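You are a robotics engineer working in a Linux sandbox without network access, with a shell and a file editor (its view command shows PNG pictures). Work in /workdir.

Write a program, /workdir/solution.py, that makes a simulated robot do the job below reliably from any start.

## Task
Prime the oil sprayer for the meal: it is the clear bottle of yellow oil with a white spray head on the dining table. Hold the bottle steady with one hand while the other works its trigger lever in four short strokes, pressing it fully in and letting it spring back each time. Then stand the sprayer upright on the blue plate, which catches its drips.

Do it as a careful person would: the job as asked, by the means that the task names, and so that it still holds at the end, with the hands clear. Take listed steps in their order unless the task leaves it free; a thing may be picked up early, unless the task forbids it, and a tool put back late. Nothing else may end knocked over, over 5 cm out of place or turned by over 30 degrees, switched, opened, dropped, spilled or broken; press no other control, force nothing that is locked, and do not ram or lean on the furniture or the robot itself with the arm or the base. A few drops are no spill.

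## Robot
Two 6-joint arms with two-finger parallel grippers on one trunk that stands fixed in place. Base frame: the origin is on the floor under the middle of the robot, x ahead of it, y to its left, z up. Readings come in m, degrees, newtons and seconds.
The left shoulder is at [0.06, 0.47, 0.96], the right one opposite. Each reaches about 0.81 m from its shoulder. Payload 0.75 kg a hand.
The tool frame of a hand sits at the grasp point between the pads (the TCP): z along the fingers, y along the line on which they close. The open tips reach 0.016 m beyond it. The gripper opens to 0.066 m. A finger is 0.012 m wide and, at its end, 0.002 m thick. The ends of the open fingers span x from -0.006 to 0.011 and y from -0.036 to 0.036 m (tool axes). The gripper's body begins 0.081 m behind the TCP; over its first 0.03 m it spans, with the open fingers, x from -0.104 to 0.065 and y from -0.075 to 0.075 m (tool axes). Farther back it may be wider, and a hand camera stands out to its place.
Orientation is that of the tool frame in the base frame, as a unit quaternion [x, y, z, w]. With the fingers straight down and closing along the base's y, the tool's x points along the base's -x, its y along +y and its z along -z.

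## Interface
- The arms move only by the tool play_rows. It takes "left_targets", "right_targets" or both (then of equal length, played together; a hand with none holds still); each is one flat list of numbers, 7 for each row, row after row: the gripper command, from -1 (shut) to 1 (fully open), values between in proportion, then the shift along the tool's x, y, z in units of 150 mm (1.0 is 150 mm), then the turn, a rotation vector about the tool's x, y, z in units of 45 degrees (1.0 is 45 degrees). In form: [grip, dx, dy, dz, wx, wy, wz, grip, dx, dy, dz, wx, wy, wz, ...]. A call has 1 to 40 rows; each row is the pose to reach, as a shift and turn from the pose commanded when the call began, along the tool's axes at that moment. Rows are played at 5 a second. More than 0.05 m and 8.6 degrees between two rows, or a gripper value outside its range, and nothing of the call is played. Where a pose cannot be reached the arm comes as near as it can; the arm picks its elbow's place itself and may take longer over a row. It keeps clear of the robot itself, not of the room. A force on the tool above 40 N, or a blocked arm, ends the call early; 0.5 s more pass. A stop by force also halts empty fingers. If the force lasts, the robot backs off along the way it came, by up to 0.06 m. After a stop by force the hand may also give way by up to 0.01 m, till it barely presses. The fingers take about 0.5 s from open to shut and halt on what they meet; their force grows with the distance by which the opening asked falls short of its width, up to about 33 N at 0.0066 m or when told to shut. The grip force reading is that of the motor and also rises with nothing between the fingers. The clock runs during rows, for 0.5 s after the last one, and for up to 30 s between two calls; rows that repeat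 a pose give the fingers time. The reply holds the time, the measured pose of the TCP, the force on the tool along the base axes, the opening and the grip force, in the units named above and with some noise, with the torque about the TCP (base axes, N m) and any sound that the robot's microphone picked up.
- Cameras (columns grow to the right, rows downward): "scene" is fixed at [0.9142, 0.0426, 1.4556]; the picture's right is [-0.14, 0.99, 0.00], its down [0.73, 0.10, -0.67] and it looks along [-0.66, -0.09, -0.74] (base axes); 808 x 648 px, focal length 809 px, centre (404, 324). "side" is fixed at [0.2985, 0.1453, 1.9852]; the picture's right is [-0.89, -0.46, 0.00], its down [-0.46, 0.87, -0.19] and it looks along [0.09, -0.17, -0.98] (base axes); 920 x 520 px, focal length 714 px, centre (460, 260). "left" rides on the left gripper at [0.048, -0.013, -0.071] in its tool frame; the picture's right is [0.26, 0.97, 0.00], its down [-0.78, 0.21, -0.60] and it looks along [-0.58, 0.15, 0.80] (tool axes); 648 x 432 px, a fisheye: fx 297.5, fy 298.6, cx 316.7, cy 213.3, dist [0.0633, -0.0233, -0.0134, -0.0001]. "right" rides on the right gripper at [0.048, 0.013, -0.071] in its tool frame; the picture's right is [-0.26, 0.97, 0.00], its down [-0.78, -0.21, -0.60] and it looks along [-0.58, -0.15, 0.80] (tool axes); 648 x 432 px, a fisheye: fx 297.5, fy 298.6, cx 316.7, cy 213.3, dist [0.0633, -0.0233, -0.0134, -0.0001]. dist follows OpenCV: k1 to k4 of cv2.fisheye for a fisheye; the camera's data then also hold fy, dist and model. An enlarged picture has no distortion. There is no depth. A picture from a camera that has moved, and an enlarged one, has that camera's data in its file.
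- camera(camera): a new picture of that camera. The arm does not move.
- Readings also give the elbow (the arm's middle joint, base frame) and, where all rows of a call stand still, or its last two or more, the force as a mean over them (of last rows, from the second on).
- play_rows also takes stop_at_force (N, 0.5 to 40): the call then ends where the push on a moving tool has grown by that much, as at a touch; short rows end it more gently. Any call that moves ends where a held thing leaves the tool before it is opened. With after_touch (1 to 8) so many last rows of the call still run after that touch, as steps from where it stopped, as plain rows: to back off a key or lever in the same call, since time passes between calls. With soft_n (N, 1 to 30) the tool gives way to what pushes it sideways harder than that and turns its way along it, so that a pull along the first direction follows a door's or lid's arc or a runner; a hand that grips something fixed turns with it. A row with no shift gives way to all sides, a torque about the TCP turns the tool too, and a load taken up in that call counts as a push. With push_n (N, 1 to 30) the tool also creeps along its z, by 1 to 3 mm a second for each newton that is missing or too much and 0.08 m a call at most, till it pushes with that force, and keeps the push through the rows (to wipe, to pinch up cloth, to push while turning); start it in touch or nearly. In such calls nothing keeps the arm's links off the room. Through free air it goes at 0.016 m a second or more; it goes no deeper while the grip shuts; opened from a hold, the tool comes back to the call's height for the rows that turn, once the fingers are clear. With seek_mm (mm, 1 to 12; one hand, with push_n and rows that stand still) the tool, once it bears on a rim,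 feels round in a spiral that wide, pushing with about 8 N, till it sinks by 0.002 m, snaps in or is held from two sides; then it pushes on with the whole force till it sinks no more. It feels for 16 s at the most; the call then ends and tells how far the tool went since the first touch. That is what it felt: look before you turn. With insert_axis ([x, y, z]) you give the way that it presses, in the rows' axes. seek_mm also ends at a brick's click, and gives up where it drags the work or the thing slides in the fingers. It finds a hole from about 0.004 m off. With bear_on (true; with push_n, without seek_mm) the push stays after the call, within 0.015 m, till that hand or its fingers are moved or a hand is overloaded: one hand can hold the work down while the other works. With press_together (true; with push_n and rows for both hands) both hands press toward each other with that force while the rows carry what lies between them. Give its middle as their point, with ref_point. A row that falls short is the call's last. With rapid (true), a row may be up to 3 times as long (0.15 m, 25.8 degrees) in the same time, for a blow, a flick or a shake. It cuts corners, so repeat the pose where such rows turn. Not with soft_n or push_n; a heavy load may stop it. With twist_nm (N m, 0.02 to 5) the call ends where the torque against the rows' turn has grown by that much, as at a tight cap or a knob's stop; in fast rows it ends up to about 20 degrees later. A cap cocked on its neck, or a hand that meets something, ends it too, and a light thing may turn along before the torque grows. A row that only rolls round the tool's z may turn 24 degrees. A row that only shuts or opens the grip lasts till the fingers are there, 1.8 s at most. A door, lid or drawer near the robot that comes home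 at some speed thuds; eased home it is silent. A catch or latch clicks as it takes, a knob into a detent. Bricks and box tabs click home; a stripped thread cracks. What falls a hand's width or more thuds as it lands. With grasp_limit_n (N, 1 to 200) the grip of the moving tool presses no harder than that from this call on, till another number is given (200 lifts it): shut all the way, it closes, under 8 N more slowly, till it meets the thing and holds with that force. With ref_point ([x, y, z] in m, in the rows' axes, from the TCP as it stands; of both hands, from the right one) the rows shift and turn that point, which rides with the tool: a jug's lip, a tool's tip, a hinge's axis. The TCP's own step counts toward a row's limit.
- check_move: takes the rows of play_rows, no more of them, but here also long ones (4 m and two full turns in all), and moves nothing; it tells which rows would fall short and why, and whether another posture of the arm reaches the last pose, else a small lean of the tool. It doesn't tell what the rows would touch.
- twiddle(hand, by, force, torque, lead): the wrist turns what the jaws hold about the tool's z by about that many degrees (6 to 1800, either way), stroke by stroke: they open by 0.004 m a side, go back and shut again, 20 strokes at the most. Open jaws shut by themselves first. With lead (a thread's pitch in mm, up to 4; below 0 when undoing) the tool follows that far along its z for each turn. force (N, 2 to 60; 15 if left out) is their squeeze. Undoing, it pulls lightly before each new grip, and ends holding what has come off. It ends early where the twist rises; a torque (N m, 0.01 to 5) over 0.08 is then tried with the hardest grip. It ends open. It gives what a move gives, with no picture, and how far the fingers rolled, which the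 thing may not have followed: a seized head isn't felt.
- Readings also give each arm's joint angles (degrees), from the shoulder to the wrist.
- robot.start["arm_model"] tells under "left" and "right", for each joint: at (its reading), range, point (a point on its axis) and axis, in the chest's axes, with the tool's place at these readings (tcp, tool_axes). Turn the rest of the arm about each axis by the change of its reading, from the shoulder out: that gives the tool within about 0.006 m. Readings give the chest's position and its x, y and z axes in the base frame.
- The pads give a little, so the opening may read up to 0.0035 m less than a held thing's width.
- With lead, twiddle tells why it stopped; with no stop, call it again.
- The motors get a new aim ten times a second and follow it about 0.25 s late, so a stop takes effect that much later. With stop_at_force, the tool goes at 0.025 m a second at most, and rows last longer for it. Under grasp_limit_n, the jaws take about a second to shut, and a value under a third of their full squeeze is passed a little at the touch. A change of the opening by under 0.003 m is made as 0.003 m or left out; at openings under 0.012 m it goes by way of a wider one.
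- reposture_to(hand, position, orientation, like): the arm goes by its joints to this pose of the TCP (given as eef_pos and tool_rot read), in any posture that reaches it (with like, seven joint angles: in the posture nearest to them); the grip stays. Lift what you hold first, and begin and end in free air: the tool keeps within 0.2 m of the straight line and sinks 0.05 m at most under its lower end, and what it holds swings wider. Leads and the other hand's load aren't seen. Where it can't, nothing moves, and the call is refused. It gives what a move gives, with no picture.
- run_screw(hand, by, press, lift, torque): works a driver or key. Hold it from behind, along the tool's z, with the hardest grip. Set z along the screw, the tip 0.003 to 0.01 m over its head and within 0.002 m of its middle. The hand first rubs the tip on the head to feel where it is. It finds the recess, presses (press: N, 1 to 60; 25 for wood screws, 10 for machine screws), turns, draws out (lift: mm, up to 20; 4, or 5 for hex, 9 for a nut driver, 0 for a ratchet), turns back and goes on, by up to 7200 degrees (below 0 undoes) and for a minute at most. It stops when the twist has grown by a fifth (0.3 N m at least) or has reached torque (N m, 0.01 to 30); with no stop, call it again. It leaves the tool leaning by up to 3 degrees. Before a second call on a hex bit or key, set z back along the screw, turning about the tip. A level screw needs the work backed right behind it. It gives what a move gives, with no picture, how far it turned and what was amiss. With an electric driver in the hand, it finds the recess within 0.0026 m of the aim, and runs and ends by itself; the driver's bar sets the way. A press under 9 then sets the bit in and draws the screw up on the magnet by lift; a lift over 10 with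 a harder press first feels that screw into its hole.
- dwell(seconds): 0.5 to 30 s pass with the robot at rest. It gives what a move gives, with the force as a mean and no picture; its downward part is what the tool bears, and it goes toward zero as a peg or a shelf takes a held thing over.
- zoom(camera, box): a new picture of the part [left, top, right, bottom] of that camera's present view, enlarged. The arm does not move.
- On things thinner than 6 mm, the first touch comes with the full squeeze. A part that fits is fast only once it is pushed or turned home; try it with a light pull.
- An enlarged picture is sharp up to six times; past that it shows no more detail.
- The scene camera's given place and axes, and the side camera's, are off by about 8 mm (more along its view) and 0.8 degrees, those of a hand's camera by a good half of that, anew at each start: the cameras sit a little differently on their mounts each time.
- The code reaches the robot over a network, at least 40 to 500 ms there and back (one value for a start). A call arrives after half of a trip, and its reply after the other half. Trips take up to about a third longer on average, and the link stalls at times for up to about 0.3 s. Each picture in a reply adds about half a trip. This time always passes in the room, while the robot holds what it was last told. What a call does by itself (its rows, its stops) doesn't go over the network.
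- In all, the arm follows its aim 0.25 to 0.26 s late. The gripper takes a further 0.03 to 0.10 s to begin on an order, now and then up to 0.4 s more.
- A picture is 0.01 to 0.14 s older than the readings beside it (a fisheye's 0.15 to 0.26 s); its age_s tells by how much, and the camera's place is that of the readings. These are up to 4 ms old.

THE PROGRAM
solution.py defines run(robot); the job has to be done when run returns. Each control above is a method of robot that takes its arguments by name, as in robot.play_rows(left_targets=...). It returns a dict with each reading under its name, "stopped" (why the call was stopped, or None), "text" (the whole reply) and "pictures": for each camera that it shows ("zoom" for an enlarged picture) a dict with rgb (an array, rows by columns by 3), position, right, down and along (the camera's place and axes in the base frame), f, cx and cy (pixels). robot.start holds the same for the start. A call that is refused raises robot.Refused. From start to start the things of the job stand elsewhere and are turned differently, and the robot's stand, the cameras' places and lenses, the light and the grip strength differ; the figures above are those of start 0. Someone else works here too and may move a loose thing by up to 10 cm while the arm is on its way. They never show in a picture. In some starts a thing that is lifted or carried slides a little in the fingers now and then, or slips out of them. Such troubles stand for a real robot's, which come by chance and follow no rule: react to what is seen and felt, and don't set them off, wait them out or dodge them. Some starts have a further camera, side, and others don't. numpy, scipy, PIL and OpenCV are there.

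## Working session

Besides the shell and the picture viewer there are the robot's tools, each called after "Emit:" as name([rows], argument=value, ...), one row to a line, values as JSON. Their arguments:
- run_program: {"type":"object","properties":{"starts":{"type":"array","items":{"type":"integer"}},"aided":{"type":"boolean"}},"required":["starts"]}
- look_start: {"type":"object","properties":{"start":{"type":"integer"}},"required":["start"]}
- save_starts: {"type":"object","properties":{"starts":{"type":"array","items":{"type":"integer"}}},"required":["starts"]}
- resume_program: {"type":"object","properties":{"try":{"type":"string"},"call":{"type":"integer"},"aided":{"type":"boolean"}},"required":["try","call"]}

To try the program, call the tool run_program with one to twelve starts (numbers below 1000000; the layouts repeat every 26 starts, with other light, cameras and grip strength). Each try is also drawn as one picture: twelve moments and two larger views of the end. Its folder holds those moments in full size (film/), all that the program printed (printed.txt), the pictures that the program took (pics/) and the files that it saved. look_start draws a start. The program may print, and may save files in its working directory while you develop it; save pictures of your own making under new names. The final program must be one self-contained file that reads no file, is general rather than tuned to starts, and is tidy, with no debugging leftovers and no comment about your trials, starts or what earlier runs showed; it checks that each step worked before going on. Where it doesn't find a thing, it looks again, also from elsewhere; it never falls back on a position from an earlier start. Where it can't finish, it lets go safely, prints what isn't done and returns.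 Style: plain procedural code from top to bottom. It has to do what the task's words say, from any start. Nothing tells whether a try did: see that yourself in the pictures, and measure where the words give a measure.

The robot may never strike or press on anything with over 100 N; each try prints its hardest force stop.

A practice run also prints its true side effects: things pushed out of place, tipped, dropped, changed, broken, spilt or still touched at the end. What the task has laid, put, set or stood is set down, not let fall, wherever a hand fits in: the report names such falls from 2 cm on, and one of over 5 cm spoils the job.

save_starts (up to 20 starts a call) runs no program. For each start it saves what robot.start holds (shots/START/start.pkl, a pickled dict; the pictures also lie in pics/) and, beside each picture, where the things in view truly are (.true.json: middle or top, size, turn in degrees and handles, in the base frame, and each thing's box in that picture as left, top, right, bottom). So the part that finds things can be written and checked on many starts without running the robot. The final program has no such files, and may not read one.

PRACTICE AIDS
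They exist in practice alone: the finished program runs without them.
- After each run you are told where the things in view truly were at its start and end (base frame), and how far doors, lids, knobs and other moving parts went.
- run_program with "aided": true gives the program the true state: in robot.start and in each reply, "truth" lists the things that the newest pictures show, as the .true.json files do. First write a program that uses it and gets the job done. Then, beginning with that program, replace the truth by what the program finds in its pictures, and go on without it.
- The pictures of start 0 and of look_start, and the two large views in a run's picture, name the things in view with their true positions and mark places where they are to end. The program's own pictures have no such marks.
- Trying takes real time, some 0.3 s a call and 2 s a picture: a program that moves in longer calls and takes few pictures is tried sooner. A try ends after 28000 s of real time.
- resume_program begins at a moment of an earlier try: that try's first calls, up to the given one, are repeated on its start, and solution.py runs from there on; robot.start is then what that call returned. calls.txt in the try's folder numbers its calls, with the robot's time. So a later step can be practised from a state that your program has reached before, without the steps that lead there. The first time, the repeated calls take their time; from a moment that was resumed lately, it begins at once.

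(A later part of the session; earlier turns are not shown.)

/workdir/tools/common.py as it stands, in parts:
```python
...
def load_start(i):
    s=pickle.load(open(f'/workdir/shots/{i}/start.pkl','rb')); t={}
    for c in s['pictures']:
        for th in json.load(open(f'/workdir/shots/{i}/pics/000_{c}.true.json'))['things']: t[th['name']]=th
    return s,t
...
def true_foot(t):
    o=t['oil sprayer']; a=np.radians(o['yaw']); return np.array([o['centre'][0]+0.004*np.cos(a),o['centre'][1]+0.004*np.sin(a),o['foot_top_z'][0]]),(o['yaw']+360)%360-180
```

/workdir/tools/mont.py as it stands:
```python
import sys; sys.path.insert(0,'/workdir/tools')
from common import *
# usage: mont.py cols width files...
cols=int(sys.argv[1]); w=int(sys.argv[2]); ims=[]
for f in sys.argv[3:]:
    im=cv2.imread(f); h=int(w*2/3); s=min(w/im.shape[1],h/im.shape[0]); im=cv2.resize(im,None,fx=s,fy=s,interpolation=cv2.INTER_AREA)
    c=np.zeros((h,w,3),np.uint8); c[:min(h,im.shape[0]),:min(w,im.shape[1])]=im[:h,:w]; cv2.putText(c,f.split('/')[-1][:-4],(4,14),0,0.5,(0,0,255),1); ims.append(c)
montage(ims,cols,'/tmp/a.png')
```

```bash
cd /workdir && cat exp/e2.py && cat exp/e3.py && cat runs/005_start0/printed.txt && cat runs/006_start0/printed.txt | tail -60
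```

```text
def run(robot):
    b=setup(robot); P,taz=b.sprayer()
    p=servo_grasp(b,'right',taz-90); p=inhand(b,'right',p)
    t,R=b.pose('right'); b.move('right',t+[0,0,0.04],step=0.01); b.show('lifted')
    b.move('right',np.array([0.49,-0.03,t[2]+0.04]),Rz(165-taz)@R,step=0.015,it=2); b.show('carried'); b.call('camera',camera='right')
    P,taz=b.sprayer(); n=heading(taz); RL=aim(taz+90+22,10); T=P+0.178*UP
    b.repost('left',T+0.1*n-0.09*heading(taz+90)+[0,0,0.05],RL)
    b.move('left',T+0.085*n-0.09*heading(taz+90),RL,it=2); v=look(b,'left'); b.call('camera',camera='scene')
    q=upright(P,taz); best=None
    for s in grid(span(0.02,0.01),span(0.02,0.01),span(0.01,0.01)):
        r=refine_sprayer(v,upright(P+s,taz),['head','nozzle','trigger'],(0.01,2,5,.01),[8,5,3,2]); sc=sum(r['quality'].values())+r['quality'].get('head',0)
        if best is None or sc>best[0]: best=(sc,r)
    q=best[1]; print('presser fit',q['foot']-P,azimuth(q['axes'][:,0]),q['quality'])
    n=q['axes'][:,0]; T=q['foot']+0.176*q['axes'][:,2]
    b.shift('left',[0,0,0],grip=-1,hold=3)
    b.move('left',T+0.080*n,it=2,step=0.01); b.call('camera',camera='left'); b.call('camera',camera='right'); b.call('camera',camera='scene'); b.show('ready')
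    for k in range(16):
        b.shift('left',-0.005*n); b.show(f'push {5*k+5}')
        if k%4==3: b.call('camera',camera='right')
    for k in range(8):
        b.shift('left',0.01*n); b.show(f'back {10*k+10}')
def run(robot):
    b=Bot(robot); b.grip={'left':-1,'right':-1}; b.call('dwell',seconds=0.5); P,taz=b.sprayer(); n=heading(taz)
    def sh(tag): b.show(tag); print('      gf',b.last['left_gripper_force'],b.last['right_wrist_torque'],b.last['right_joint angles'],b.last['left_joint angles'])
    sh('start')
    for rep in range(2):
        for g in (-0.6,-0.2,0.2,0.6,1.0):
            b.shift('left',[0,0,0],grip=g,hold=1); sh(f'g {g}')
        b.call('camera',camera='right')
        b.shift('left',[0,0,0],grip=-1,hold=2); sh('shut')
        b.shift('right',0.012*n); sh('preload')
left [ 0.04662973 -0.01620657 -0.06973194] 0.9660118222236633
right [ 0.04958929  0.01309515 -0.07418819] 0.9730644822120667
ik [ 19.4  -4.    0.  134.9 -60.4 -40.3  42.8]
 repost right err mm [  1.4   1.1 -13.3] [-0.9  1.7 -0.2] [19.7, -2.2, 0.0, 134.8, -60.1, -39.7, 42.7] t 5.6
 move right err mm [-1.7 -1.3  9.1] deg [ 0.4 -0.9  0.2] F [-2.2, -0.2, 7.1] t 7.4
fit (array([-22.2, -30.1, 118.4]), array([-55.2,  -0.6, -15.4])) [ 0.5144 -0.1408  0.7519] [-0.7 -1.3] {'oil': 0.733978807926178, 'head': 0.557970404624939}
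 move right err mm [ 2.6 -0.4  0.7] deg [-0.1 -0.2 -0.1] F [-9.4, -3.6, 6.5] t 10.1
 move right err mm [1.  2.6 0.1] deg [ 0.1 -0.3 -0. ] F [-1.6, -0.6, 6.2] t 11.1
fit (array([-18. ,   4.2,  65.3]), array([-55.6,  -0.3, -14. ])) [ 0.5098 -0.1387  0.7526] [-0.2 -0.8] {'oil': 0.7894690632820129, 'head': 0.502682089805603}
 move right err mm [-2.5 -1.9 -0.8] deg [ 0.1 -0.1  0.2] F [-9.1, -6.1, 5.5] t 13.2
 move right err mm [-0.1 -0.6 -4. ] deg [-0.4  0.9 -0.1] F [-4.9, -2.6, 4.2] t 14.3
fit (array([-15.1,   2.1,  38. ]), array([-55.1,   0.3, -15.7])) [ 0.5082 -0.1372  0.7529] [-0.1 -1. ] {'oil': 0.7654631733894348, 'head': 0.5754590034484863}
 move right err mm [ 1.4  0.8 -1.2] deg [-0.   0.1 -0.2] F [1.8, 0.9, 2.1] t 15.9
 move right err mm [ 0.2  1.6 -1. ] deg [-0.1 -0.1  0.4] F [2.9, 3.4, -0.8] t 16.9
fit (array([-10.5,  -1. ,  36.7]), array([-55.3,  -0.3, -14.9])) [ 0.5078 -0.1374  0.7524] [-0.1 -1.1] {'oil': 0.6346805691719055, 'head': 0.6659979224205017}
 move right err mm [-1.7 -2.5  7.4] deg None F [-10.3, -6.5, 5.9] t 19.2
fit (array([5.8, 3. , 5.7]), array([-55.6,  -0.4, -13.7])) {'oil': 0.6505681276321411, 'head': 0.5563395619392395}
in t 19.2 spr [0.487, -0.123, 0.87] yaw -35.0 tilt 0 trig -0.0 | L [0.3254, 0.1396, 1.0229] [0.1, -0.3, 0.2] 0.066 | R [0.506, -0.1421, 0.8748] [-10.3, -6.5, 5.9] 0.066 0.0
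closed t 21.6 spr [0.49, -0.124, 0.87] yaw -36.0 tilt 0 trig -0.0 | L [0.3254, 0.1396, 1.0229] [0.4, -0.6, 0.1] 0.066 | R [0.5062, -0.1409, 0.8746] [-5.0, -3.3, 2.4] 0.0581 33.3
fit (array([ 5.5, -0.3,  4.7]), array([-55.6,  -0.7, -13.7])) {'oil': 0.7373612523078918, 'head': 0.640800416469574}
inhand (array([ 5.5, -0.3,  4.7]), array([-55.6,  -0.7, -13.7])) 144 21.417210684996014 142.70178240908638 {'oil': 0.7192934155464172, 'head': 0.5746522545814514, 'nozzle': 0.5760203003883362, 'trigger': 0.6833280324935913}
 move right err mm [ -1.3  -0.8 -26.7] deg None F [10.1, 5.5, -15.6] t 24.8
lifted t 24.8 spr [0.489, -0.125, 0.883] yaw -36.0 tilt 2 trig -0.0 | L [0.3254, 0.1396, 1.0229] [0.1, -0.2, 0.6] 0.066 | R [0.5049, -0.1417, 0.8879] [10.1, 5.5, -15.6] 0.0581 32.4
 move right err mm [-0.3 -3.7 19.7] deg [ 0.4 -1.8 -0.5] F [-13.1, -8.6, 1.5] t 27.2
 move right err mm [ 0.9  0.  -1.4] deg [-0.1  0.2  0. ] F [-13.0, -9.3, 1.8] t 28.4
carried t 28.4 spr [0.472, -0.018, 0.905] yaw -16.0 tilt 0 trig -0.0 | L [0.3254, 0.1396, 1.0229] [0.0, -0.7, 0.5] 0.066 | R [0.4909, -0.03, 0.9132] [-13.0, -9.3, 1.8] 0.0581 33.5
ik [ 28.9  14.9   0.  113.5 -75.1 -56.7  50.2]
 repost left err mm [ 0.5 -1.4 -1. ] [ 0.2 -0.   0. ] [29.2, 15.2, 0.0, 113.2, -75.1, -56.3, 50.2] t 32.2
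 move left err mm [-6.   1.7 -6.8] deg [ 0.9  1.  -0.2] F [-13.4, 6.4, 4.8] t 33.5
 move left err mm [-0.2 -0.3 -0.5] deg [-0.   0.   0.1] F [-13.1, 5.9, 4.4] t 34.5
presser fit [ 0.00102825 -0.00049951  0.00287038] 163.4416402247382 {'head': 0.595906674861908, 'nozzle': 0.666039228439331, 'trigger': 0.8880417346954346}
 move left err mm [3.5 3.  1.7] deg None F [-11.2, 11.9, 3.0] t 40.6
 move left err mm [ 1.2 -0.7  1.5] deg None F [-8.2, 7.9, 4.3] t 41.6
ready t 41.6 spr [0.472, -0.017, 0.904] yaw -16.0 tilt 0 trig -0.0 | L [0.3995, 0.0059, 0.9641] [-8.2, 7.9, 4.3] 0.0 | R [0.4908, -0.0289, 0.9127] [-3.9, -4.2, 0.4] 0.0581 33.2
push 5 t 43.1 spr [0.472, -0.017, 0.904] yaw -16.0 tilt 0 trig -0.0 | L [0.4013, 0.0041, 0.9629] [-12.5, 11.4, 2.7] 0.0 | R [0.4908, -0.0288, 0.9125] [-3.7, -2.0, 0.0] 0.0581 32.9
push 10 t 44.2 spr [0.472, -0.017, 0.904] yaw -16.0 tilt 0 trig -0.0 | L [0.4048, 0.0017, 0.9619] [-13.3, 10.6, 2.4] 0.0 | R [0.4907, -0.0288, 0.9124] [-3.7, -1.9, -0.5] 0.0581 33.0
push 15 t 45.2 spr [0.472, -0.017, 0.904] yaw -16.0 tilt 0 trig -0.0 | L [0.4092, 0.0006, 0.9621] [-14.2, 11.1, 3.9] 0.0 | R [0.4907, -0.0287, 0.9123] [-3.1, -1.9, 0.6] 0.0581 33.2
push 20 t 46.2 spr [0.472, -0.017, 0.904] yaw -16.0 tilt 0 trig -0.0 | L [0.4146, -0.0001, 0.962] [-13.2, 11.0, 2.2] 0.0 | R [0.4907, -0.0285, 0.9125] [-3.8, -2.2, -0.5] 0.0581 32.8
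push 25 t 47.4 spr [0.473, -0.018, 0.904] yaw -16.0 tilt 0 trig -0.0 | L [0.4177, -0.0019, 0.9628] [-15.6, 12.4, 2.8] 0.0 | R [0.4921, -0.03, 0.9122] [-2.6, -3.9, 0.1] 0.0581 32.9
push 30 t 48.4 spr [0.476, -0.021, 0.904] yaw -17.0 tilt 1 trig -0.0 | L [0.4209, -0.0043, 0.963] [-16.7, 12.8, 3.2] 0.0 | R [0.4951, -0.033, 0.9123] [-0.6, -5.1, -0.7] 0.0581 32.6
push 35 t 49.4 spr [0.479, -0.023, 0.904] yaw -17.0 tilt 1 trig 0.4 | L [0.4245, -0.007, 0.9627] [-18.1, 14.1, 4.3] 0.0 | R [0.4978, -0.0355, 0.912] [0.9, -6.0, -0.8] 0.0581 32.7
push 40 t 50.5 spr [0.481, -0.025, 0.904] yaw -17.0 tilt 2 trig 1.8 | L [0.4274, -0.0097, 0.9624] [-19.4, 14.9, 3.9] 0.0 | R [0.4994, -0.0372, 0.912] [1.4, -6.2, -0.4] 0.0581 32.4
push 45 t 51.6 spr [0.483, -0.026, 0.903] yaw -18.0 tilt 2 trig 3.3 | L [0.4306, -0.0115, 0.9618] [-21.4, 14.9, 4.2] 0.0 | R [0.5013, -0.0384, 0.912] [1.4, -6.2, -1.6] 0.0581 32.7
push 50 t 52.6 spr [0.485, -0.028, 0.903] yaw -18.0 tilt 3 trig 5.0 | L [0.4339, -0.0139, 0.9615] [-22.2, 15.7, 4.5] 0.0 | R [0.5029, -0.04, 0.912] [3.0, -6.0, -1.0] 0.0581 32.8
push 55 t 53.7 spr [0.487, -0.03, 0.904] yaw -18.0 tilt 4 trig 6.6 | L [0.438, -0.0164, 0.9613] [-24.8, 15.9, 3.5] 0.0 | R [0.505, -0.0418, 0.9121] [3.0, -7.9, -1.5] 0.0581 32.6
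push 60 t 54.7 spr [0.489, -0.031, 0.903] yaw -19.0 tilt 4 trig 8.6 | L [0.4418, -0.0188, 0.9606] [-25.1, 16.6, 4.5] 0.0 | R [0.5071, -0.0436, 0.9121] [3.9, -7.7, -0.5] 0.0581 32.7
push 65 t 55.9 spr [0.49, -0.033, 0.903] yaw -19.0 tilt 5 trig 10.0 | L [0.4446, -0.0207, 0.9606] [-26.9, 17.4, 2.6] 0.0 | R [0.5086, -0.045, 0.9121] [5.3, -8.4, -0.4] 0.0581 32.7
push 70 t 56.9 spr [0.492, -0.034, 0.903] yaw -19.0 tilt 6 trig 11.7 | L [0.4478, -0.0233, 0.9602] [-28.1, 17.8, 5.0] 0.0 | R [0.5101, -0.046, 0.9123] [5.8, -9.3, -1.7] 0.0581 32.5
push 75 t 57.9 spr [0.494, -0.036, 0.903] yaw -20.0 tilt 6 trig 13.5 | L [0.4513, -0.0258, 0.9598] [-30.1, 17.0, 3.2] 0.0 | R [0.5121, -0.0477, 0.9119] [7.3, -9.7, -0.9] 0.0581 32.4
push 80 t 59.0 spr [0.495, -0.037, 0.903] yaw -20.0 tilt 7 trig 15.0 | L [0.4541, -0.0276, 0.9592] [-30.6, 17.4, 3.8] 0.0 | R [0.5135, -0.0489, 0.912] [7.7, -8.8, -1.1] 0.0581 33.3
back 10 t 60.1 spr [0.495, -0.037, 0.9] yaw -20.0 tilt 6 trig 13.0 | L [0.4517, -0.0271, 0.9565] [2.8, -9.1, 2.2] 0.0 | R [0.5129, -0.0492, 0.9087] [8.8, -7.7, -4.7] 0.0581 32.7
back 20 t 61.2 spr [0.49, -0.033, 0.899] yaw -19.0 tilt 6 trig 9.4 | L [0.4433, -0.0224, 0.9562] [4.9, -9.3, 0.3] 0.0 | R [0.5085, -0.0448, 0.908] [6.8, -4.7, -3.7] 0.0581 32.9
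back 30 t 62.2 spr [0.486, -0.03, 0.899] yaw -18.0 tilt 6 trig 6.3 | L [0.4361, -0.0182, 0.9564] [7.0, -10.7, -0.8] 0.0 | R [0.5043, -0.0412, 0.9074] [5.9, -2.2, -3.7] 0.0581 32.8
back 40 t 63.2 spr [0.482, -0.026, 0.898] yaw -17.0 tilt 5 trig 3.3 | L [0.4288, -0.014, 0.9566] [7.7, -11.7, -1.2] 0.0 | R [0.5001, -0.0371, 0.9068] [3.7, -0.6, -3.5] 0.0581 32.6
back 50 t 64.2 spr [0.478, -0.023, 0.898] yaw -17.0 tilt 5 trig -0.0 | L [0.4231, -0.0088, 0.9522] [9.9, -11.4, -3.7] 0.0 | R [0.4972, -0.0346, 0.9067] [1.8, 0.5, -2.5] 0.0581 33.0
back 60 t 65.2 spr [0.473, -0.019, 0.899] yaw -16.0 tilt 6 trig -0.0 | L [0.4183, -0.0027, 0.9436] [14.2, -11.4, -8.6] 0.0 | R [0.4918, -0.0294, 0.9077] [0.2, 0.0, -2.3] 0.0581 32.7
back 70 t 66.2 spr [0.473, -0.019, 0.899] yaw -16.0 tilt 6 trig -0.0 | L [0.4106, 0.0014, 0.9434] [15.2, -10.3, -8.2] 0.0 | R [0.4917, -0.0293, 0.9077] [0.0, 0.3, -2.8] 0.0581 32.5
back 80 t 67.2 spr [0.473, -0.019, 0.899] yaw -16.0 tilt 6 trig -0.0 | L [0.4025, 0.0043, 0.9426] [14.4, -11.1, -7.3] 0.0 | R [0.4916, -0.0293, 0.9077] [-1.2, 0.8, -2.3] 0.0581 32.9
start t 47.4 spr [0.472, -0.017, 0.904] yaw -16.0 tilt 0 trig -0.0 | L [0.4147, -0.0002, 0.9622] [-12.3, 9.9, 2.2] 0.0 | R [0.4906, -0.0287, 0.9122] [-3.3, -1.7, 1.0] 0.0581 32.5
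      gf 23.0 [-0.11, 0.03, -0.08] [33.5, 38.5, 0.0, 92.7, -65.6, -45.7, 45.2] [39.4, 30.3, 0.0, 99.7, -65.1, -49.8, 44.5]
g -0.6 t 49.4 spr [0.475, -0.019, 0.903] yaw -17.0 tilt 1 trig -0.0 | L [0.4121, -0.0017, 0.9615] [-2.5, 1.2, 1.3] 0.0128 | R [0.4932, -0.0309, 0.9115] [-1.7, -4.1, -0.6] 0.0581 33.5
      gf 0.1 [-0.16, 0.01, -0.06] [33.2, 38.6, 0.0, 92.7, -65.6, -45.7, 45.4] [39.6, 30.3, 0.0, 99.7, -65.6, -49.8, 44.5]
g -0.2 t 50.6 spr [0.477, -0.021, 0.903] yaw -17.0 tilt 1 trig -0.0 | L [0.409, -0.0035, 0.9619] [-3.7, 0.8, 0.7] 0.0262 | R [0.496, -0.0332, 0.9116] [-0.6, -3.3, -1.0] 0.0581 33.0
      gf 0.1 [-0.04, 0.15, -0.01] [32.9, 38.6, 0.0, 92.7, -65.3, -45.6, 45.8] [39.9, 30.3, 0.0, 99.7, -65.6, -50.1, 44.5]
g 0.2 t 52.3 spr [0.48, -0.023, 0.903] yaw -18.0 tilt 1 trig -0.0 | L [0.4051, -0.0059, 0.9621] [1.5, -0.5, 1.5] 0.0389 | R [0.498, -0.0351, 0.9115] [0.5, -5.0, 0.0] 0.0581 32.7
      gf 0.0 [0.07, 0.16, 0.09] [32.7, 38.6, 0.0, 92.7, -65.3, -45.6, 45.8] [40.2, 30.3, 0.0, 99.7, -65.9, -50.4, 44.6]
g 0.6 t 53.5 spr [0.481, -0.024, 0.903] yaw -18.0 tilt 2 trig 2.2 | L [0.4023, -0.0078, 0.9615] [-1.0, -2.1, -1.3] 0.052 | R [0.4995, -0.0364, 0.9117] [1.0, -5.2, -0.6] 0.0581 33.1
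      gf 0.0 [0.31, 0.2, 0.17] [32.5, 38.6, 0.0, 92.7, -65.1, -45.6, 46.1] [40.6, 30.3, 0.0, 99.7, -66.0, -50.2, 44.7]
g 1.0 t 54.8 spr [0.483, -0.026, 0.903] yaw -18.0 tilt 2 trig 3.2 | L [0.3994, -0.0093, 0.9618] [-3.6, 0.1, 2.8] 0.0649 | R [0.5015, -0.0383, 0.9118] [0.9, -3.9, -1.4] 0.0581 32.8
      gf 0.0 [0.33, 0.37, 0.13] [32.3, 38.7, 0.0, 92.7, -64.9, -45.5, 46.5] [40.8, 30.3, 0.0, 99.7, -66.1, -50.5, 44.8]
shut t 56.6 spr [0.473, -0.017, 0.902] yaw -16.0 tilt 1 trig -0.0 | L [0.4068, -0.005, 0.9625] [-3.4, 2.4, -0.3] 0.0 | R [0.4914, -0.0288, 0.9108] [-1.9, -1.6, -1.4] 0.0581 32.8
      gf 26.1 [-0.18, 0.04, -0.34] [33.5, 38.7, 0.0, 92.7, -65.5, -45.6, 45.4] [40.1, 30.3, 0.0, 99.7, -65.6, -50.3, 44.5]
preload t 57.6 spr [0.464, -0.013, 0.897] yaw -16.0 tilt 1 trig -0.0 | L [0.4068, -0.005, 0.9624] [-3.3, 2.6, -0.5] 0.0 | R [0.4827, -0.0251, 0.9053] [10.1, 4.7, -6.8] 0.0581 32.8
      gf 25.5 [0.12, -0.01, 0.36] [34.4, 38.7, 0.0, 93.9, -64.0, -45.5, 44.2] [40.1, 30.3, 0.0, 99.7, -65.6, -50.3, 44.6]
g -0.6 t 58.8 spr [0.467, -0.016, 0.896] yaw -17.0 tilt 2 trig -0.0 | L [0.4035, -0.007, 0.962] [-0.4, -1.8, -0.9] 0.0126 | R [0.486, -0.028, 0.9045] [10.6, 3.1, -5.5] 0.0581 33.2
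      gf 0.2 [0.03, 0.09, 0.11] [34.1, 38.7, 0.0, 94.0, -63.7, -45.2, 44.4] [40.5, 30.3, 0.0, 99.7, -65.7, -50.2, 44.7]
g -0.2 t 60.0 spr [0.47, -0.018, 0.896] yaw -18.0 tilt 2 trig 1.4 | L [0.4011, -0.0086, 0.9619] [-2.5, -1.2, -1.3] 0.0255 | R [0.4882, -0.0298, 0.9045] [9.6, 3.3, -7.0] 0.0581 32.7
      gf 0.1 [0.2, 0.19, 0.16] [33.9, 38.7, 0.0, 94.0, -63.5, -45.0, 44.6] [40.7, 30.3, 0.0, 99.7, -65.9, -50.2, 44.7]
g 0.2 t 61.2 spr [0.472, -0.019, 0.897] yaw -18.0 tilt 3 trig 2.1 | L [0.3983, -0.01, 0.9625] [-5.5, -0.7, 2.0] 0.0384 | R [0.4906, -0.0317, 0.9049] [10.7, 1.9, -6.6] 0.0581 32.6
      gf 0.0 [0.18, 0.28, 0.08] [33.7, 38.6, 0.0, 94.0, -63.3, -45.0, 45.1] [40.9, 30.3, 0.0, 99.7, -66.0, -50.6, 44.5]
g 0.6 t 62.4 spr [0.474, -0.02, 0.897] yaw -19.0 tilt 3 trig 4.5 | L [0.3965, -0.0109, 0.9622] [-6.8, -0.5, 0.1] 0.0512 | R [0.4921, -0.0329, 0.9048] [10.5, 2.6, -6.3] 0.0581 33.2
      gf 0.0 [0.32, 0.42, 0.05] [33.5, 38.6, 0.0, 94.0, -63.1, -44.9, 45.4] [41.1, 30.3, 0.0, 99.7, -66.2, -50.6, 44.8]
g 1.0 t 63.6 spr [0.476, -0.022, 0.897] yaw -19.0 tilt 4 trig 6.5 | L [0.3941, -0.0123, 0.9617] [-6.9, -0.3, 0.4] 0.0644 | R [0.4942, -0.0345, 0.9049] [11.8, 1.1, -6.9] 0.0581 33.2
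      gf 0.0 [0.28, 0.48, 0.0] [33.3, 38.6, 0.0, 94.1, -62.9, -44.8, 45.6] [41.4, 30.3, 0.0, 99.7, -66.4, -50.6, 44.9]
shut t 65.4 spr [0.464, -0.013, 0.896] yaw -17.0 tilt 2 trig -0.0 | L [0.4069, -0.005, 0.962] [-1.9, 0.2, -0.1] 0.0 | R [0.4825, -0.0253, 0.9039] [6.2, 4.1, -5.9] 0.0581 32.8
      gf 26.5 [-0.17, 0.05, -0.18] [34.5, 38.6, 0.0, 94.1, -63.8, -45.0, 44.0] [40.1, 30.3, 0.0, 99.7, -65.6, -50.0, 44.5]
preload t 66.4 spr [0.46, -0.016, 0.892] yaw -18.0 tilt 2 trig -0.0 | L [0.405, -0.0061, 0.9616] [-2.8, 0.0, -0.1] 0.0 | R [0.4788, -0.0278, 0.9001] [19.3, 6.8, -11.3] 0.0581 32.8
      gf 25.3 [0.31, -0.01, 0.33] [34.9, 38.2, 0.0, 96.0, -61.1, -45.0, 42.0] [40.3, 30.3, 0.0, 99.7, -65.7, -50.0, 44.6]
```

View /workdir/runs/005_start0/film.png

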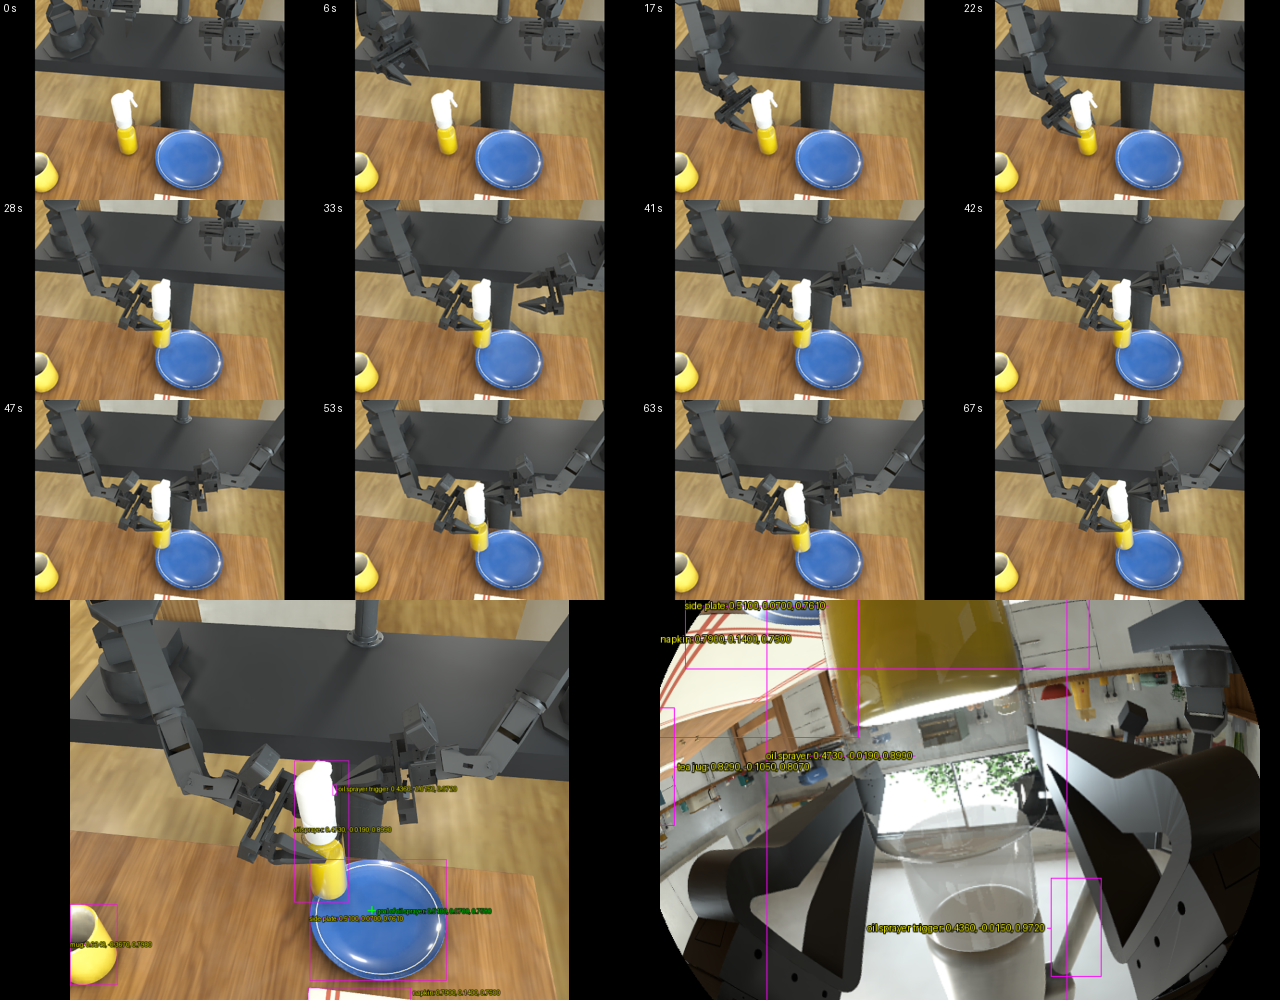

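```bash
cd /workdir && python3 - <<'E'
import sys; sys.path.insert(0,'tools')
from common import *
for i in range(26):
    s,t=load_start(i); f,a=true_foot(t)
    g=lambda n:np.round(t[n]['centre'][:2],2) if n in t else None
    print(i,np.round(f[:2],3),int(a),'plate',g('side plate'),'mug',g('mug'),'jug',g('tea jug'),'L',np.round(s['left_eef_pos'],2),'R',np.round(s['right_eef_pos'],2), 'cam',np.round(s['pictures']['scene']['position'],2))
print(t.keys()); print(t)
E
```

```text
0 [ 0.49  -0.125] 145 plate [0.51 0.07] mug None jug None L [0.33 0.14 1.02] R [ 0.31 -0.18  1.07] cam [0.91 0.04 1.46]
1 [ 0.339 -0.22 ] -5 plate [0.54 0.02] mug [ 0.32 -0.42] jug None L [0.34 0.08 1.  ] R [ 0.3  -0.18  1.11] cam [0.97 0.18 1.41]
2 [ 0.591 -0.204] -109 plate [0.51 0.04] mug [ 0.62 -0.37] jug None L [0.34 0.11 1.  ] R [ 0.36 -0.21  1.06] cam [1.35 0.05 1.5 ]
3 [ 0.635 -0.186] 89 plate [0.49 0.07] mug [ 0.62 -0.32] jug None L [0.33 0.14 1.  ] R [ 0.34 -0.24  1.02] cam [0.42 0.84 1.6 ]
4 [ 0.538 -0.126] 118 plate [0.51 0.07] mug None jug None L [0.34 0.1  1.  ] R [ 0.31 -0.73  1.03] cam [ 0.24 -0.99  1.51]
5 [ 0.623 -0.17 ] -28 plate [0.51 0.12] mug [ 0.62 -0.32] jug None L [0.27 0.11 1.08] R [ 0.38 -0.22  1.02] cam [0.85 0.43 1.41]
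6 [ 0.563 -0.043] 171 plate [0.51 0.12] mug [ 0.62 -0.32] jug None L [0.36 0.22 1.07] R [ 0.34 -0.1   1.04] cam [0.96 0.37 1.3 ]
7 [ 0.556 -0.128] -42 plate [0.51 0.07] mug None jug None L [0.34 0.09 1.  ] R [ 0.31 -0.73  0.99] cam [ 1.33 -0.87  1.66]
8 [ 0.607 -0.132] 133 plate [0.51 0.12] mug [ 0.62 -0.32] jug None L [0.33 0.13 1.04] R [ 0.31 -0.17  1.07] cam [0.56 0.55 1.44]
9 [ 0.46  -0.056] -68 plate [0.47 0.12] mug None jug None L [0.33 0.13 1.03] R [ 0.42 -0.76  0.99] cam [ 1.32 -0.89  1.66]
10 [ 0.542 -0.193] 38 plate [ 0.48 -0.02] mug [ 0.62 -0.37] jug None L [0.35 0.04 1.  ] R [ 0.37 -0.31  1.05] cam [ 0.74 -0.73  1.75]
11 [ 0.532 -0.177] 11 plate [0.48 0.05] mug [ 0.62 -0.37] jug None L [0.34 0.11 1.  ] R [ 0.36 -0.22  1.07] cam [0.99 0.62 1.54]
12 [ 0.591 -0.17 ] 45 plate [0.51 0.07] mug [ 0.62 -0.37] jug None L [0.33 0.12 1.03] R [ 0.35 -0.23  1.06] cam [ 0.87 -0.87  1.47]
13 [ 0.516 -0.027] -118 plate [0.49 0.24] mug [ 0.62 -0.17] jug None L [0.3  0.19 1.09] R [ 0.34 -0.08  1.  ] cam [0.21 0.73 1.32]
14 [ 0.605 -0.185] -62 plate [0.48 0.02] mug [ 0.62 -0.37] jug None L [0.35 0.07 1.02] R [ 0.41 -0.31  1.08] cam [ 0.88 -0.58  1.81]
15 [ 0.54  -0.185] -35 plate [0.56 0.07] mug [ 0.67 -0.37] jug None L [0.33 0.13 1.  ] R [ 0.35 -0.23  1.02] cam [0.9  0.36 1.37]
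16 [ 0.345 -0.15 ] 157 plate [ 0.52 -0.06] mug [ 0.32 -0.42] jug [ 0.65 -0.38] L [0.35 0.03 1.  ] R [ 0.4  -0.32  1.03] cam [0.68 0.42 1.43]
17 [ 0.525 -0.164] -79 plate [0.52 0.06] mug None jug None L [0.34 0.1  1.04] R [ 0.3  -0.74  1.07] cam [-0.03 -0.76  1.6 ]
18 [ 0.468 -0.115] 86 plate [0.48 0.16] mug None jug None L [0.31 0.16 1.11] R [ 0.42 -0.77  0.99] cam [ 1.33 -0.75  1.77]
19 [ 0.338 -0.166] 63 plate [ 0.55 -0.03] mug [ 0.32 -0.42] jug [ 0.65 -0.38] L [0.35 0.05 1.  ] R [ 0.37 -0.29  1.06] cam [ 1.   -0.1   1.42]
20 [ 0.366 -0.141] -87 plate [ 0.55 -0.03] mug [ 0.32 -0.42] jug None L [0.34 0.09 1.03] R [ 0.34 -0.25  1.1 ] cam [0.88 0.36 1.37]
21 [ 0.679 -0.13 ] 172 plate [ 0.51 -0.01] mug None jug None L [0.35 0.07 1.  ] R [ 0.32 -0.16  1.03] cam [ 0.73 -0.44  1.48]
22 [ 0.517 -0.042] 93 plate [0.49 0.25] mug None jug None L [0.34 0.24 1.02] R [ 0.37 -0.66  0.98] cam [ 1.08 -0.16  1.68]
23 [ 0.317 -0.2  ] 71 plate [0.53 0.01] mug [ 0.32 -0.42] jug [ 0.65 -0.38] L [0.35 0.06 1.  ] R [ 0.4  -0.24  1.02] cam [1.04 0.51 1.64]
24 [ 0.519 -0.135] 85 plate [0.51 0.07] mug None jug None L [0.33 0.14 1.04] R [ 0.31 -0.73  1.01] cam [0.64 0.36 1.59]
25 [ 0.518 -0.052] 148 plate [0.51 0.12] mug None jug None L [0.33 0.14 1.  ] R [ 0.42 -0.76  0.98] cam [ 0.23 -0.91  1.64]
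dict_keys(['oil sprayer', 'oil sprayer trigger', 'side plate'])
{'oil sprayer': {'name': 'oil sprayer', 'centre': [0.515, -0.05, 0.87], 'size': [0.068, 0.06, 0.24], 'yaw': -32.0, 'tilt': 0, 'foot_top_z': [0.75, 0.99], 'box': [261, 169, 334, 258]}, 'oil sprayer trigger': {'name': 'oil sprayer trigger', 'centre': [0.483, -0.03, 0.943], 'handles': [[0.479, -0.028, 0.93]], 'moves': 'turns', 'axis': [-0.53, -0.85, 0.0], 'pivot': [0.492, -0.036, 0.97], 'now': -0.0, 'shut_open': [0.0, 20.0], 'box': [268, 210, 278, 235]}, 'side plate': {'name': 'side plate', 'centre': [0.51, 0.12, 0.761], 'size': [0.21, 0.21, 0.021], 'yaw': 90.0, 'tilt': 0, 'foot_top_z': [0.75, 0.771], 'box': [144, 187, 273, 309]}}
```

```bash
cd /workdir && ls runs/005_start0/pics | grep png | tr '\n' ' ' && ls runs/005_start0/pics/*.png | tail -9 | head -9 > /tmp/l && python3 tools/mont.py 3 640 $(cat /tmp/l)
```

```text
000_left.png 000_right.png 000_scene.png 000_side.png 002_left.png 003_right.png 007_right.png 011_right.png 014_right.png 018_right.png 020_right.png 022_right.png 023_right.png 029_right.png 034_left.png 035_scene.png 040_left.png 041_right.png 042_scene.png 047_right.png 053_right.png 059_right.png 065_right.png 
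```

View /tmp/a.png

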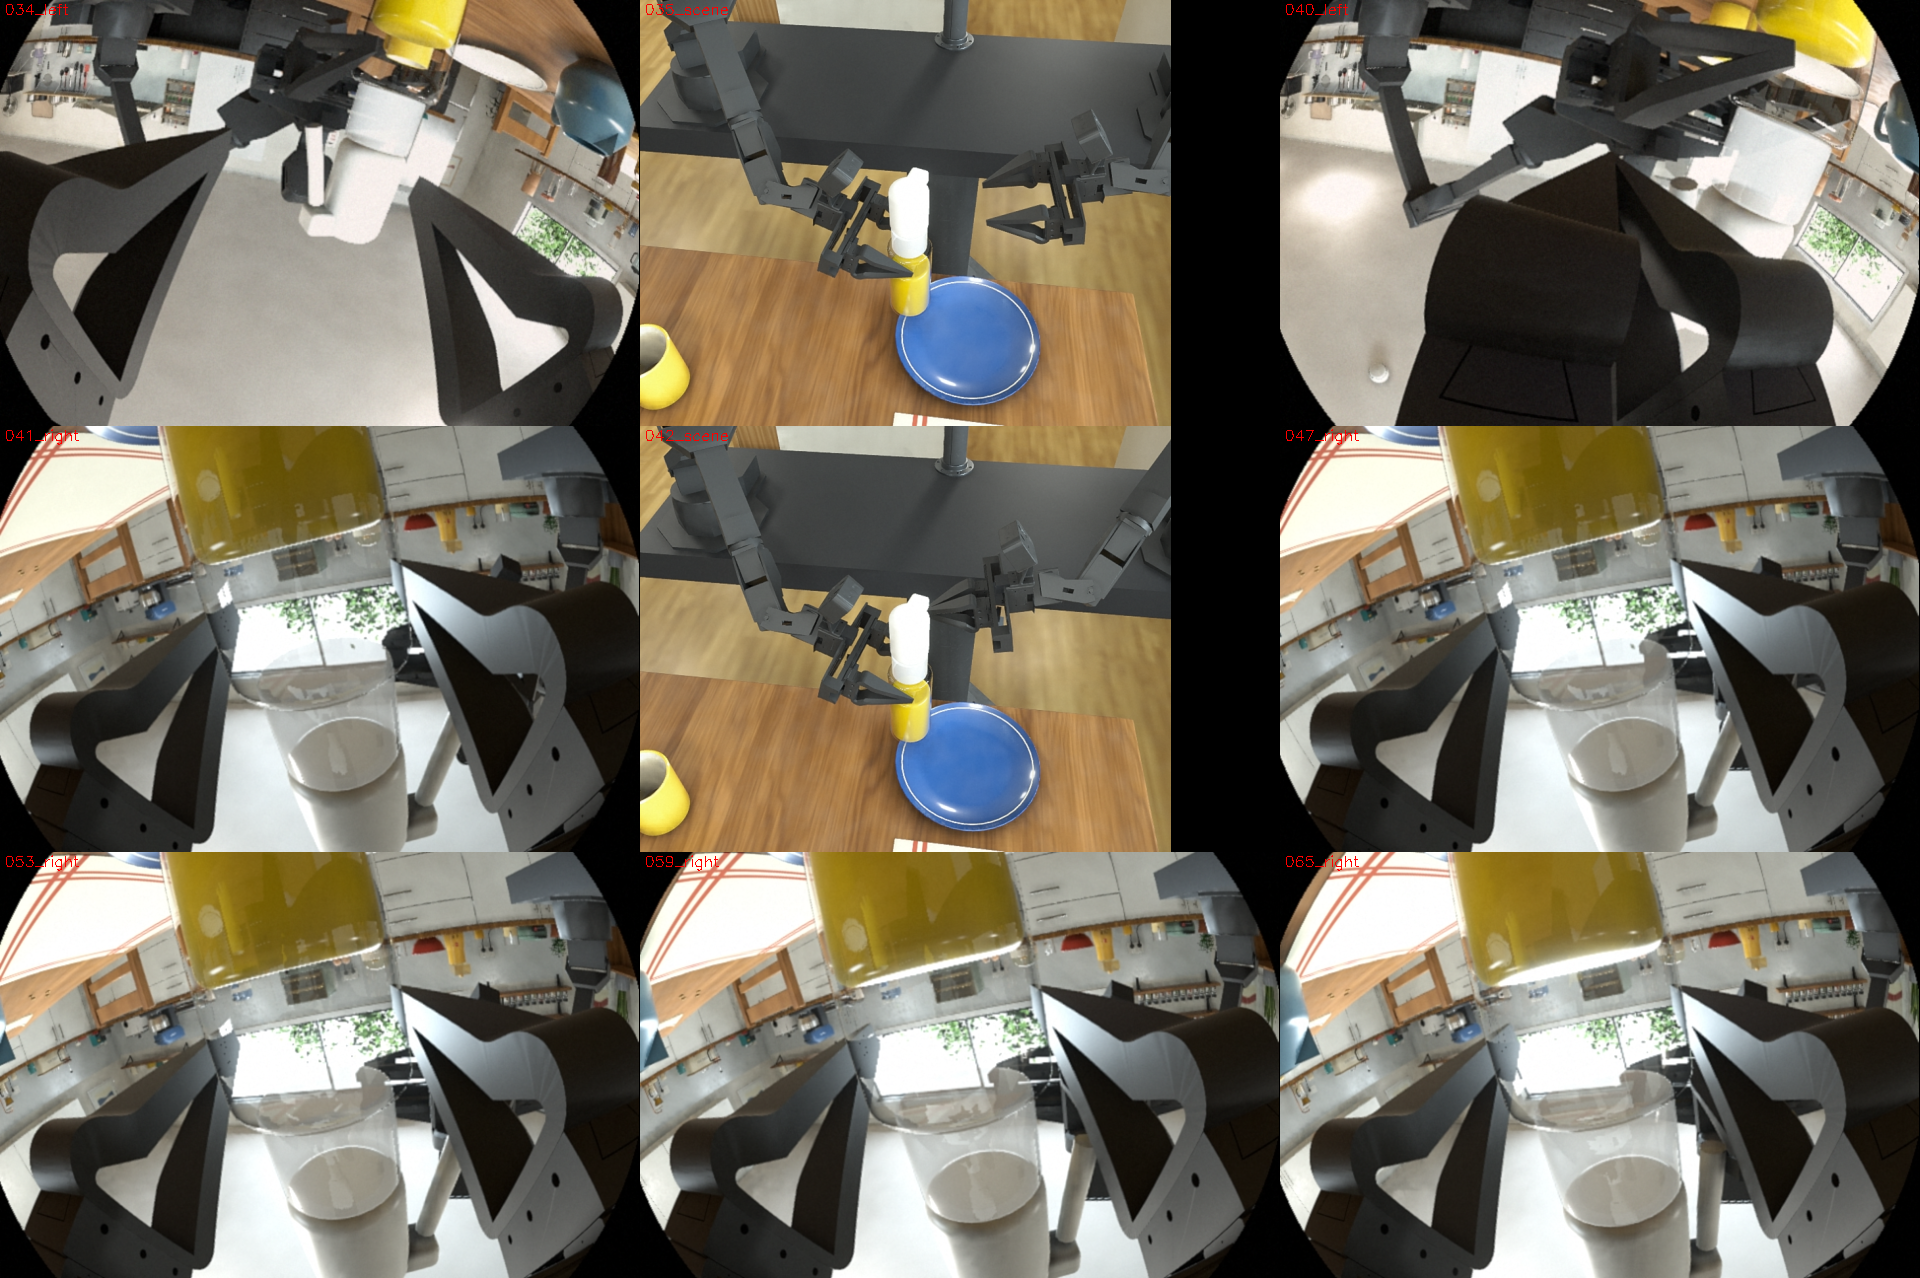

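```bash
cd /workdir && cat exp/e4.py && ls runs/007_start0 && cat runs/007_start0/printed.txt | cut -c1-230
```

```text
def run(robot):
    b=Bot(robot); h='right'; R=aim(60,15); c=np.array([0.47,-0.08,1.10]); b.repost(h,c,R)
    def sh(tag):
        p,Q=b.pose(h); q=np.array(b.last[h+'_joint angles']); F=np.array(b.last[h+'_force']); T=np.array(b.last[h+'_wrist_torque'])
        J=np.array([np.r_[(fk(h,q+0.01*e)[0]-fk(h,q)[0]),Rot.from_matrix(fk(h,q+0.01*e)[1]@fk(h,q)[1].T).as_rotvec()]/np.radians(0.01) for e in np.eye(7)])
        k=[0,1,3,4,5,6]; print('%-12s t %.1f'%(tag,b.last['t']),'err',np.round((p-c)*1e3,1),'dq',np.round(ik(h,p,Q)-ik(h,c,R),2)[k],'tau',np.round(J@np.r_[F,T],2)[k],'F',F)
    def go(d,n=None,hold=1,g=1):
        nonlocal c
        d=np.array(d,float); n=n or 2; rows=[]
        for k in list(range(1,n+1))+[n]*hold: rows+=[g,*(R.T@d*k/n/0.15),0,0,0]
        b.call('play_rows',right_targets=[float(x) for x in rows]); c=c+d; sh(str(np.round(d*1e3).astype(int)))
    np.set_printoptions(suppress=True,linewidth=200)
    sh('repost'); b.call('dwell',seconds=2); sh('dwell'); b.call('dwell',seconds=5); sh('dwell')
    go([0,0,-0.04]); b.call('dwell',seconds=2); sh('dwell'); go([0,0,0]); go([0,0,0.005]); go([0,0,0.005]); go([0,0,0.005]); go([0,0,0.025]); b.call('dwell',seconds=2); sh('dwell')
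    go([0.04,0,0],8); go([0,0,0],g=-1,hold=3); go([0,0,0],g=1,hold=3); go([-0.04,0,0],8); go([0.04,0,0],1); go([0,0.04,0],4); go([0,-0.04,0],4); go([0,0.002,0]); go([0,0.002,0]); go([0,0.002,0]); go([0,0.002,0])
    for ax in np.eye(3):
        rows=[]
        for a in (0.012,-0.009,0.006,-0.004,0.002,0,0): rows+=[1,*(R.T@ax*a/0.15),0,0,0]
        b.call('play_rows',right_targets=[float(x) for x in rows]); sh('dither')
calls.txt
film
film.png
pics
printed.txt
solution.py
ik [ 35.4   7.9   0.  101.  -84.4 -23.8  77.1]
 repost right err mm [ 0.3  0.8 -3.1] [-0.4 -0.1 -0.1] [35.6, 8.2, 0.0, 101.0, -84.2, -23.3, 76.5] t 3.1
repost       t 3.1 err [ 0.3  0.8 -3.1] dq [ 0.19  0.25  0.11  0.36  0.41 -0.68] tau [ 0.65 -2.62 -1.99  0.15 -0.18 -0.16] F [-1.4  0.9  4.5]
dwell        t 5.8 err [ 0.3  0.6 -4.2] dq [ 0.16  0.29  0.18  0.26  0.4  -0.56] tau [ 0.75 -2.2  -1.38  0.06 -0.27 -0.14] F [-2.1  0.3  3.6]
dwell        t 11.4 err [ 0.2  0.3 -5.7] dq [ 0.08  0.37  0.35  0.64  0.18 -0.93] tau [ 0.31 -2.19 -1.08  0.04 -0.22 -0.12] F [-2.4 -1.2  3.3]
[  0   0 -40] t 12.6 err [ 0.7 -0.1 -2.2] dq [ 0.03  0.18 -0.02 -0.12  0.29  0.02] tau [ 0.94 -2.73 -2.5   0.41 -0.54  0.04] F [-0.3  2.7  5.2]
dwell        t 15.2 err [ 0.4 -0.5 -3.1] dq [ 0.01  0.17  0.18  0.24  0.2  -0.39] tau [ 0.58 -2.13 -1.6   0.31 -0.34  0.07] F [-1.1  1.1  3.9]
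[0 0 0]      t 16.4 err [ 0.4 -0.5 -3.5] dq [ 0.05  0.16  0.14 -0.1   0.41 -0.04] tau [ 0.21 -2.14 -1.73  0.37 -0.22  0.09] F [-0.4  0.9  4. ]
[0 0 5]      t 17.6 err [ -0.5  -0.5 -10.1] dq [ 0.03  0.58  0.64  0.54  0.06 -0.78] tau [ 0.43 -0.26  1.93 -0.24 -0.49  0.1 ] F [-6.2 -5.4 -1.1]
[0 0 5]      t 18.9 err [ -0.2  -0.3 -15.1] dq [ 0.06  0.97  0.76  0.46  0.19 -0.68] tau [-0.46  0.33  2.47 -0.32 -0.14  0.06] F [-5.5 -6.9 -2.2]
[0 0 5]      t 20.1 err [  0.2  -0.4 -19.6] dq [ 0.03  1.31  0.93  0.53  0.16 -0.72] tau [-0.16  2.43  3.59 -0.49  0.07  0.08] F [-4.3 -5.  -5.6]
[ 0  0 25]   t 21.3 err [  2.    1.4 -29.1] dq [ 0.02  2.24  0.98  0.55  0.05 -0.8 ] tau [-0.95  4.84  3.45 -0.52  0.53  0.03] F [ 2.4 -0.7 -8.4]
dwell        t 23.9 err [  2.2   1.4 -27.4] dq [-0.06  2.19  0.81  0.28 -0.16 -0.58] tau [-0.61  4.31  2.68 -0.37  0.44  0.06] F [ 3.   0.8 -7.1]
[40  0  0]   t 26.3 err [-1.1  0.9 -8.7] dq [ 0.24  0.37  0.57 -0.15 -0.35 -0.03] tau [ 1.61 -0.9   3.07 -0.47 -1.08  0.08] F [-13.5  -7.3  -1.9]
[0 0 0]      t 28.3 err [-0.7  0.6 -8.7] dq [ 0.19  0.39  0.39 -0.97 -0.34  0.7 ] tau [ 1.48 -1.48  2.25 -0.38 -1.13  0.  ] F [-12.1  -6.8  -0.7]
[0 0 0]      t 30.3 err [-0.2  0.7 -7.8] dq [ 0.19  0.41  0.3  -0.71 -0.38  0.5 ] tau [ 1.01 -2.33  0.62 -0.25 -0.74 -0.11] F [-8.6 -4.8  1.8]
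[-40   0   0] t 32.8 err [  5.4   1.6 -24.2] dq [-0.27  2.44  0.07  0.07 -0.27 -0.38] tau [-2.2   2.57 -2.28  0.31  1.25 -0.09] F [14.8  7.8 -1.2]
[40  0  0]   t 33.8 err [-2.7 -2.5 -9.5] dq [-0.   -0.18  1.5   0.47 -0.21 -0.88] tau [ 1.77 -0.72  3.22 -0.51 -1.13  0.08] F [-13.6  -7.   -2.2]
[ 0 40  0]   t 35.4 err [-1.  -2.6 -9.5] dq [-0.22  0.08  1.09  0.13  0.28 -0.42] tau [ 0.68 -1.11  2.68 -0.32 -1.27  0.1 ] F [-11.3  -9.9  -1.3]
[  0 -40   0] t 37.0 err [  4.7   3.3 -26.1] dq [ 0.11  2.5  -0.   -0.1  -0.26 -0.24] tau [-1.17  2.69 -2.07  0.24  1.63 -0.13] F [13.7  9.9 -1.3]
[0 2 0]      t 38.2 err [  4.5   1.2 -26.3] dq [-0.1   2.27  0.41  0.29 -0.12 -0.63] tau [-1.63  2.97 -1.53  0.17  1.39 -0.1 ] F [13.5  7.8 -2. ]
[0 2 0]      t 39.4 err [  3.3   0.4 -25.9] dq [-0.13  2.    0.7   0.25 -0.03 -0.69] tau [-0.96  2.72  0.97 -0.19  0.42 -0.  ] F [ 4.6  1.2 -3.7]
[0 2 0]      t 40.6 err [  2.2  -0.2 -25.6] dq [-0.17  1.79  0.93  0.16  0.13 -0.53] tau [-0.6   2.82  2.13 -0.31  0.08  0.07] F [ 0.8 -1.2 -4.8]
[0 2 0]      t 41.9 err [  1.4   0.  -23.6] dq [-0.13  1.58  0.94  0.21  0.19 -0.49] tau [-0.5   1.85  1.95 -0.36 -0.13 -0.  ] F [-0.9 -2.6 -3.5]
dither       t 43.9 err [  1.9   1.9 -18.8] dq [ 0.09  1.53  0.36  0.02 -0.11 -0.31] tau [-0.16  1.64  0.19 -0.06  0.34 -0.02] F [ 3.5  2.7 -1.8]
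dither       t 45.9 err [  1.4   2.6 -19.5] dq [ 0.24  1.54  0.45  0.19 -0.34 -0.53] tau [0.19 1.68 0.17 0.02 0.47 0.05] F [ 3.   3.8 -1.9]
dither       t 47.9 err [  0.9   1.9 -21.5] dq [ 0.19  1.52  0.64 -0.3  -0.27  0.02] tau [-0.21  1.52  0.55 -0.2   0.29 -0.09] F [ 2.1  1.4 -2. ]
```

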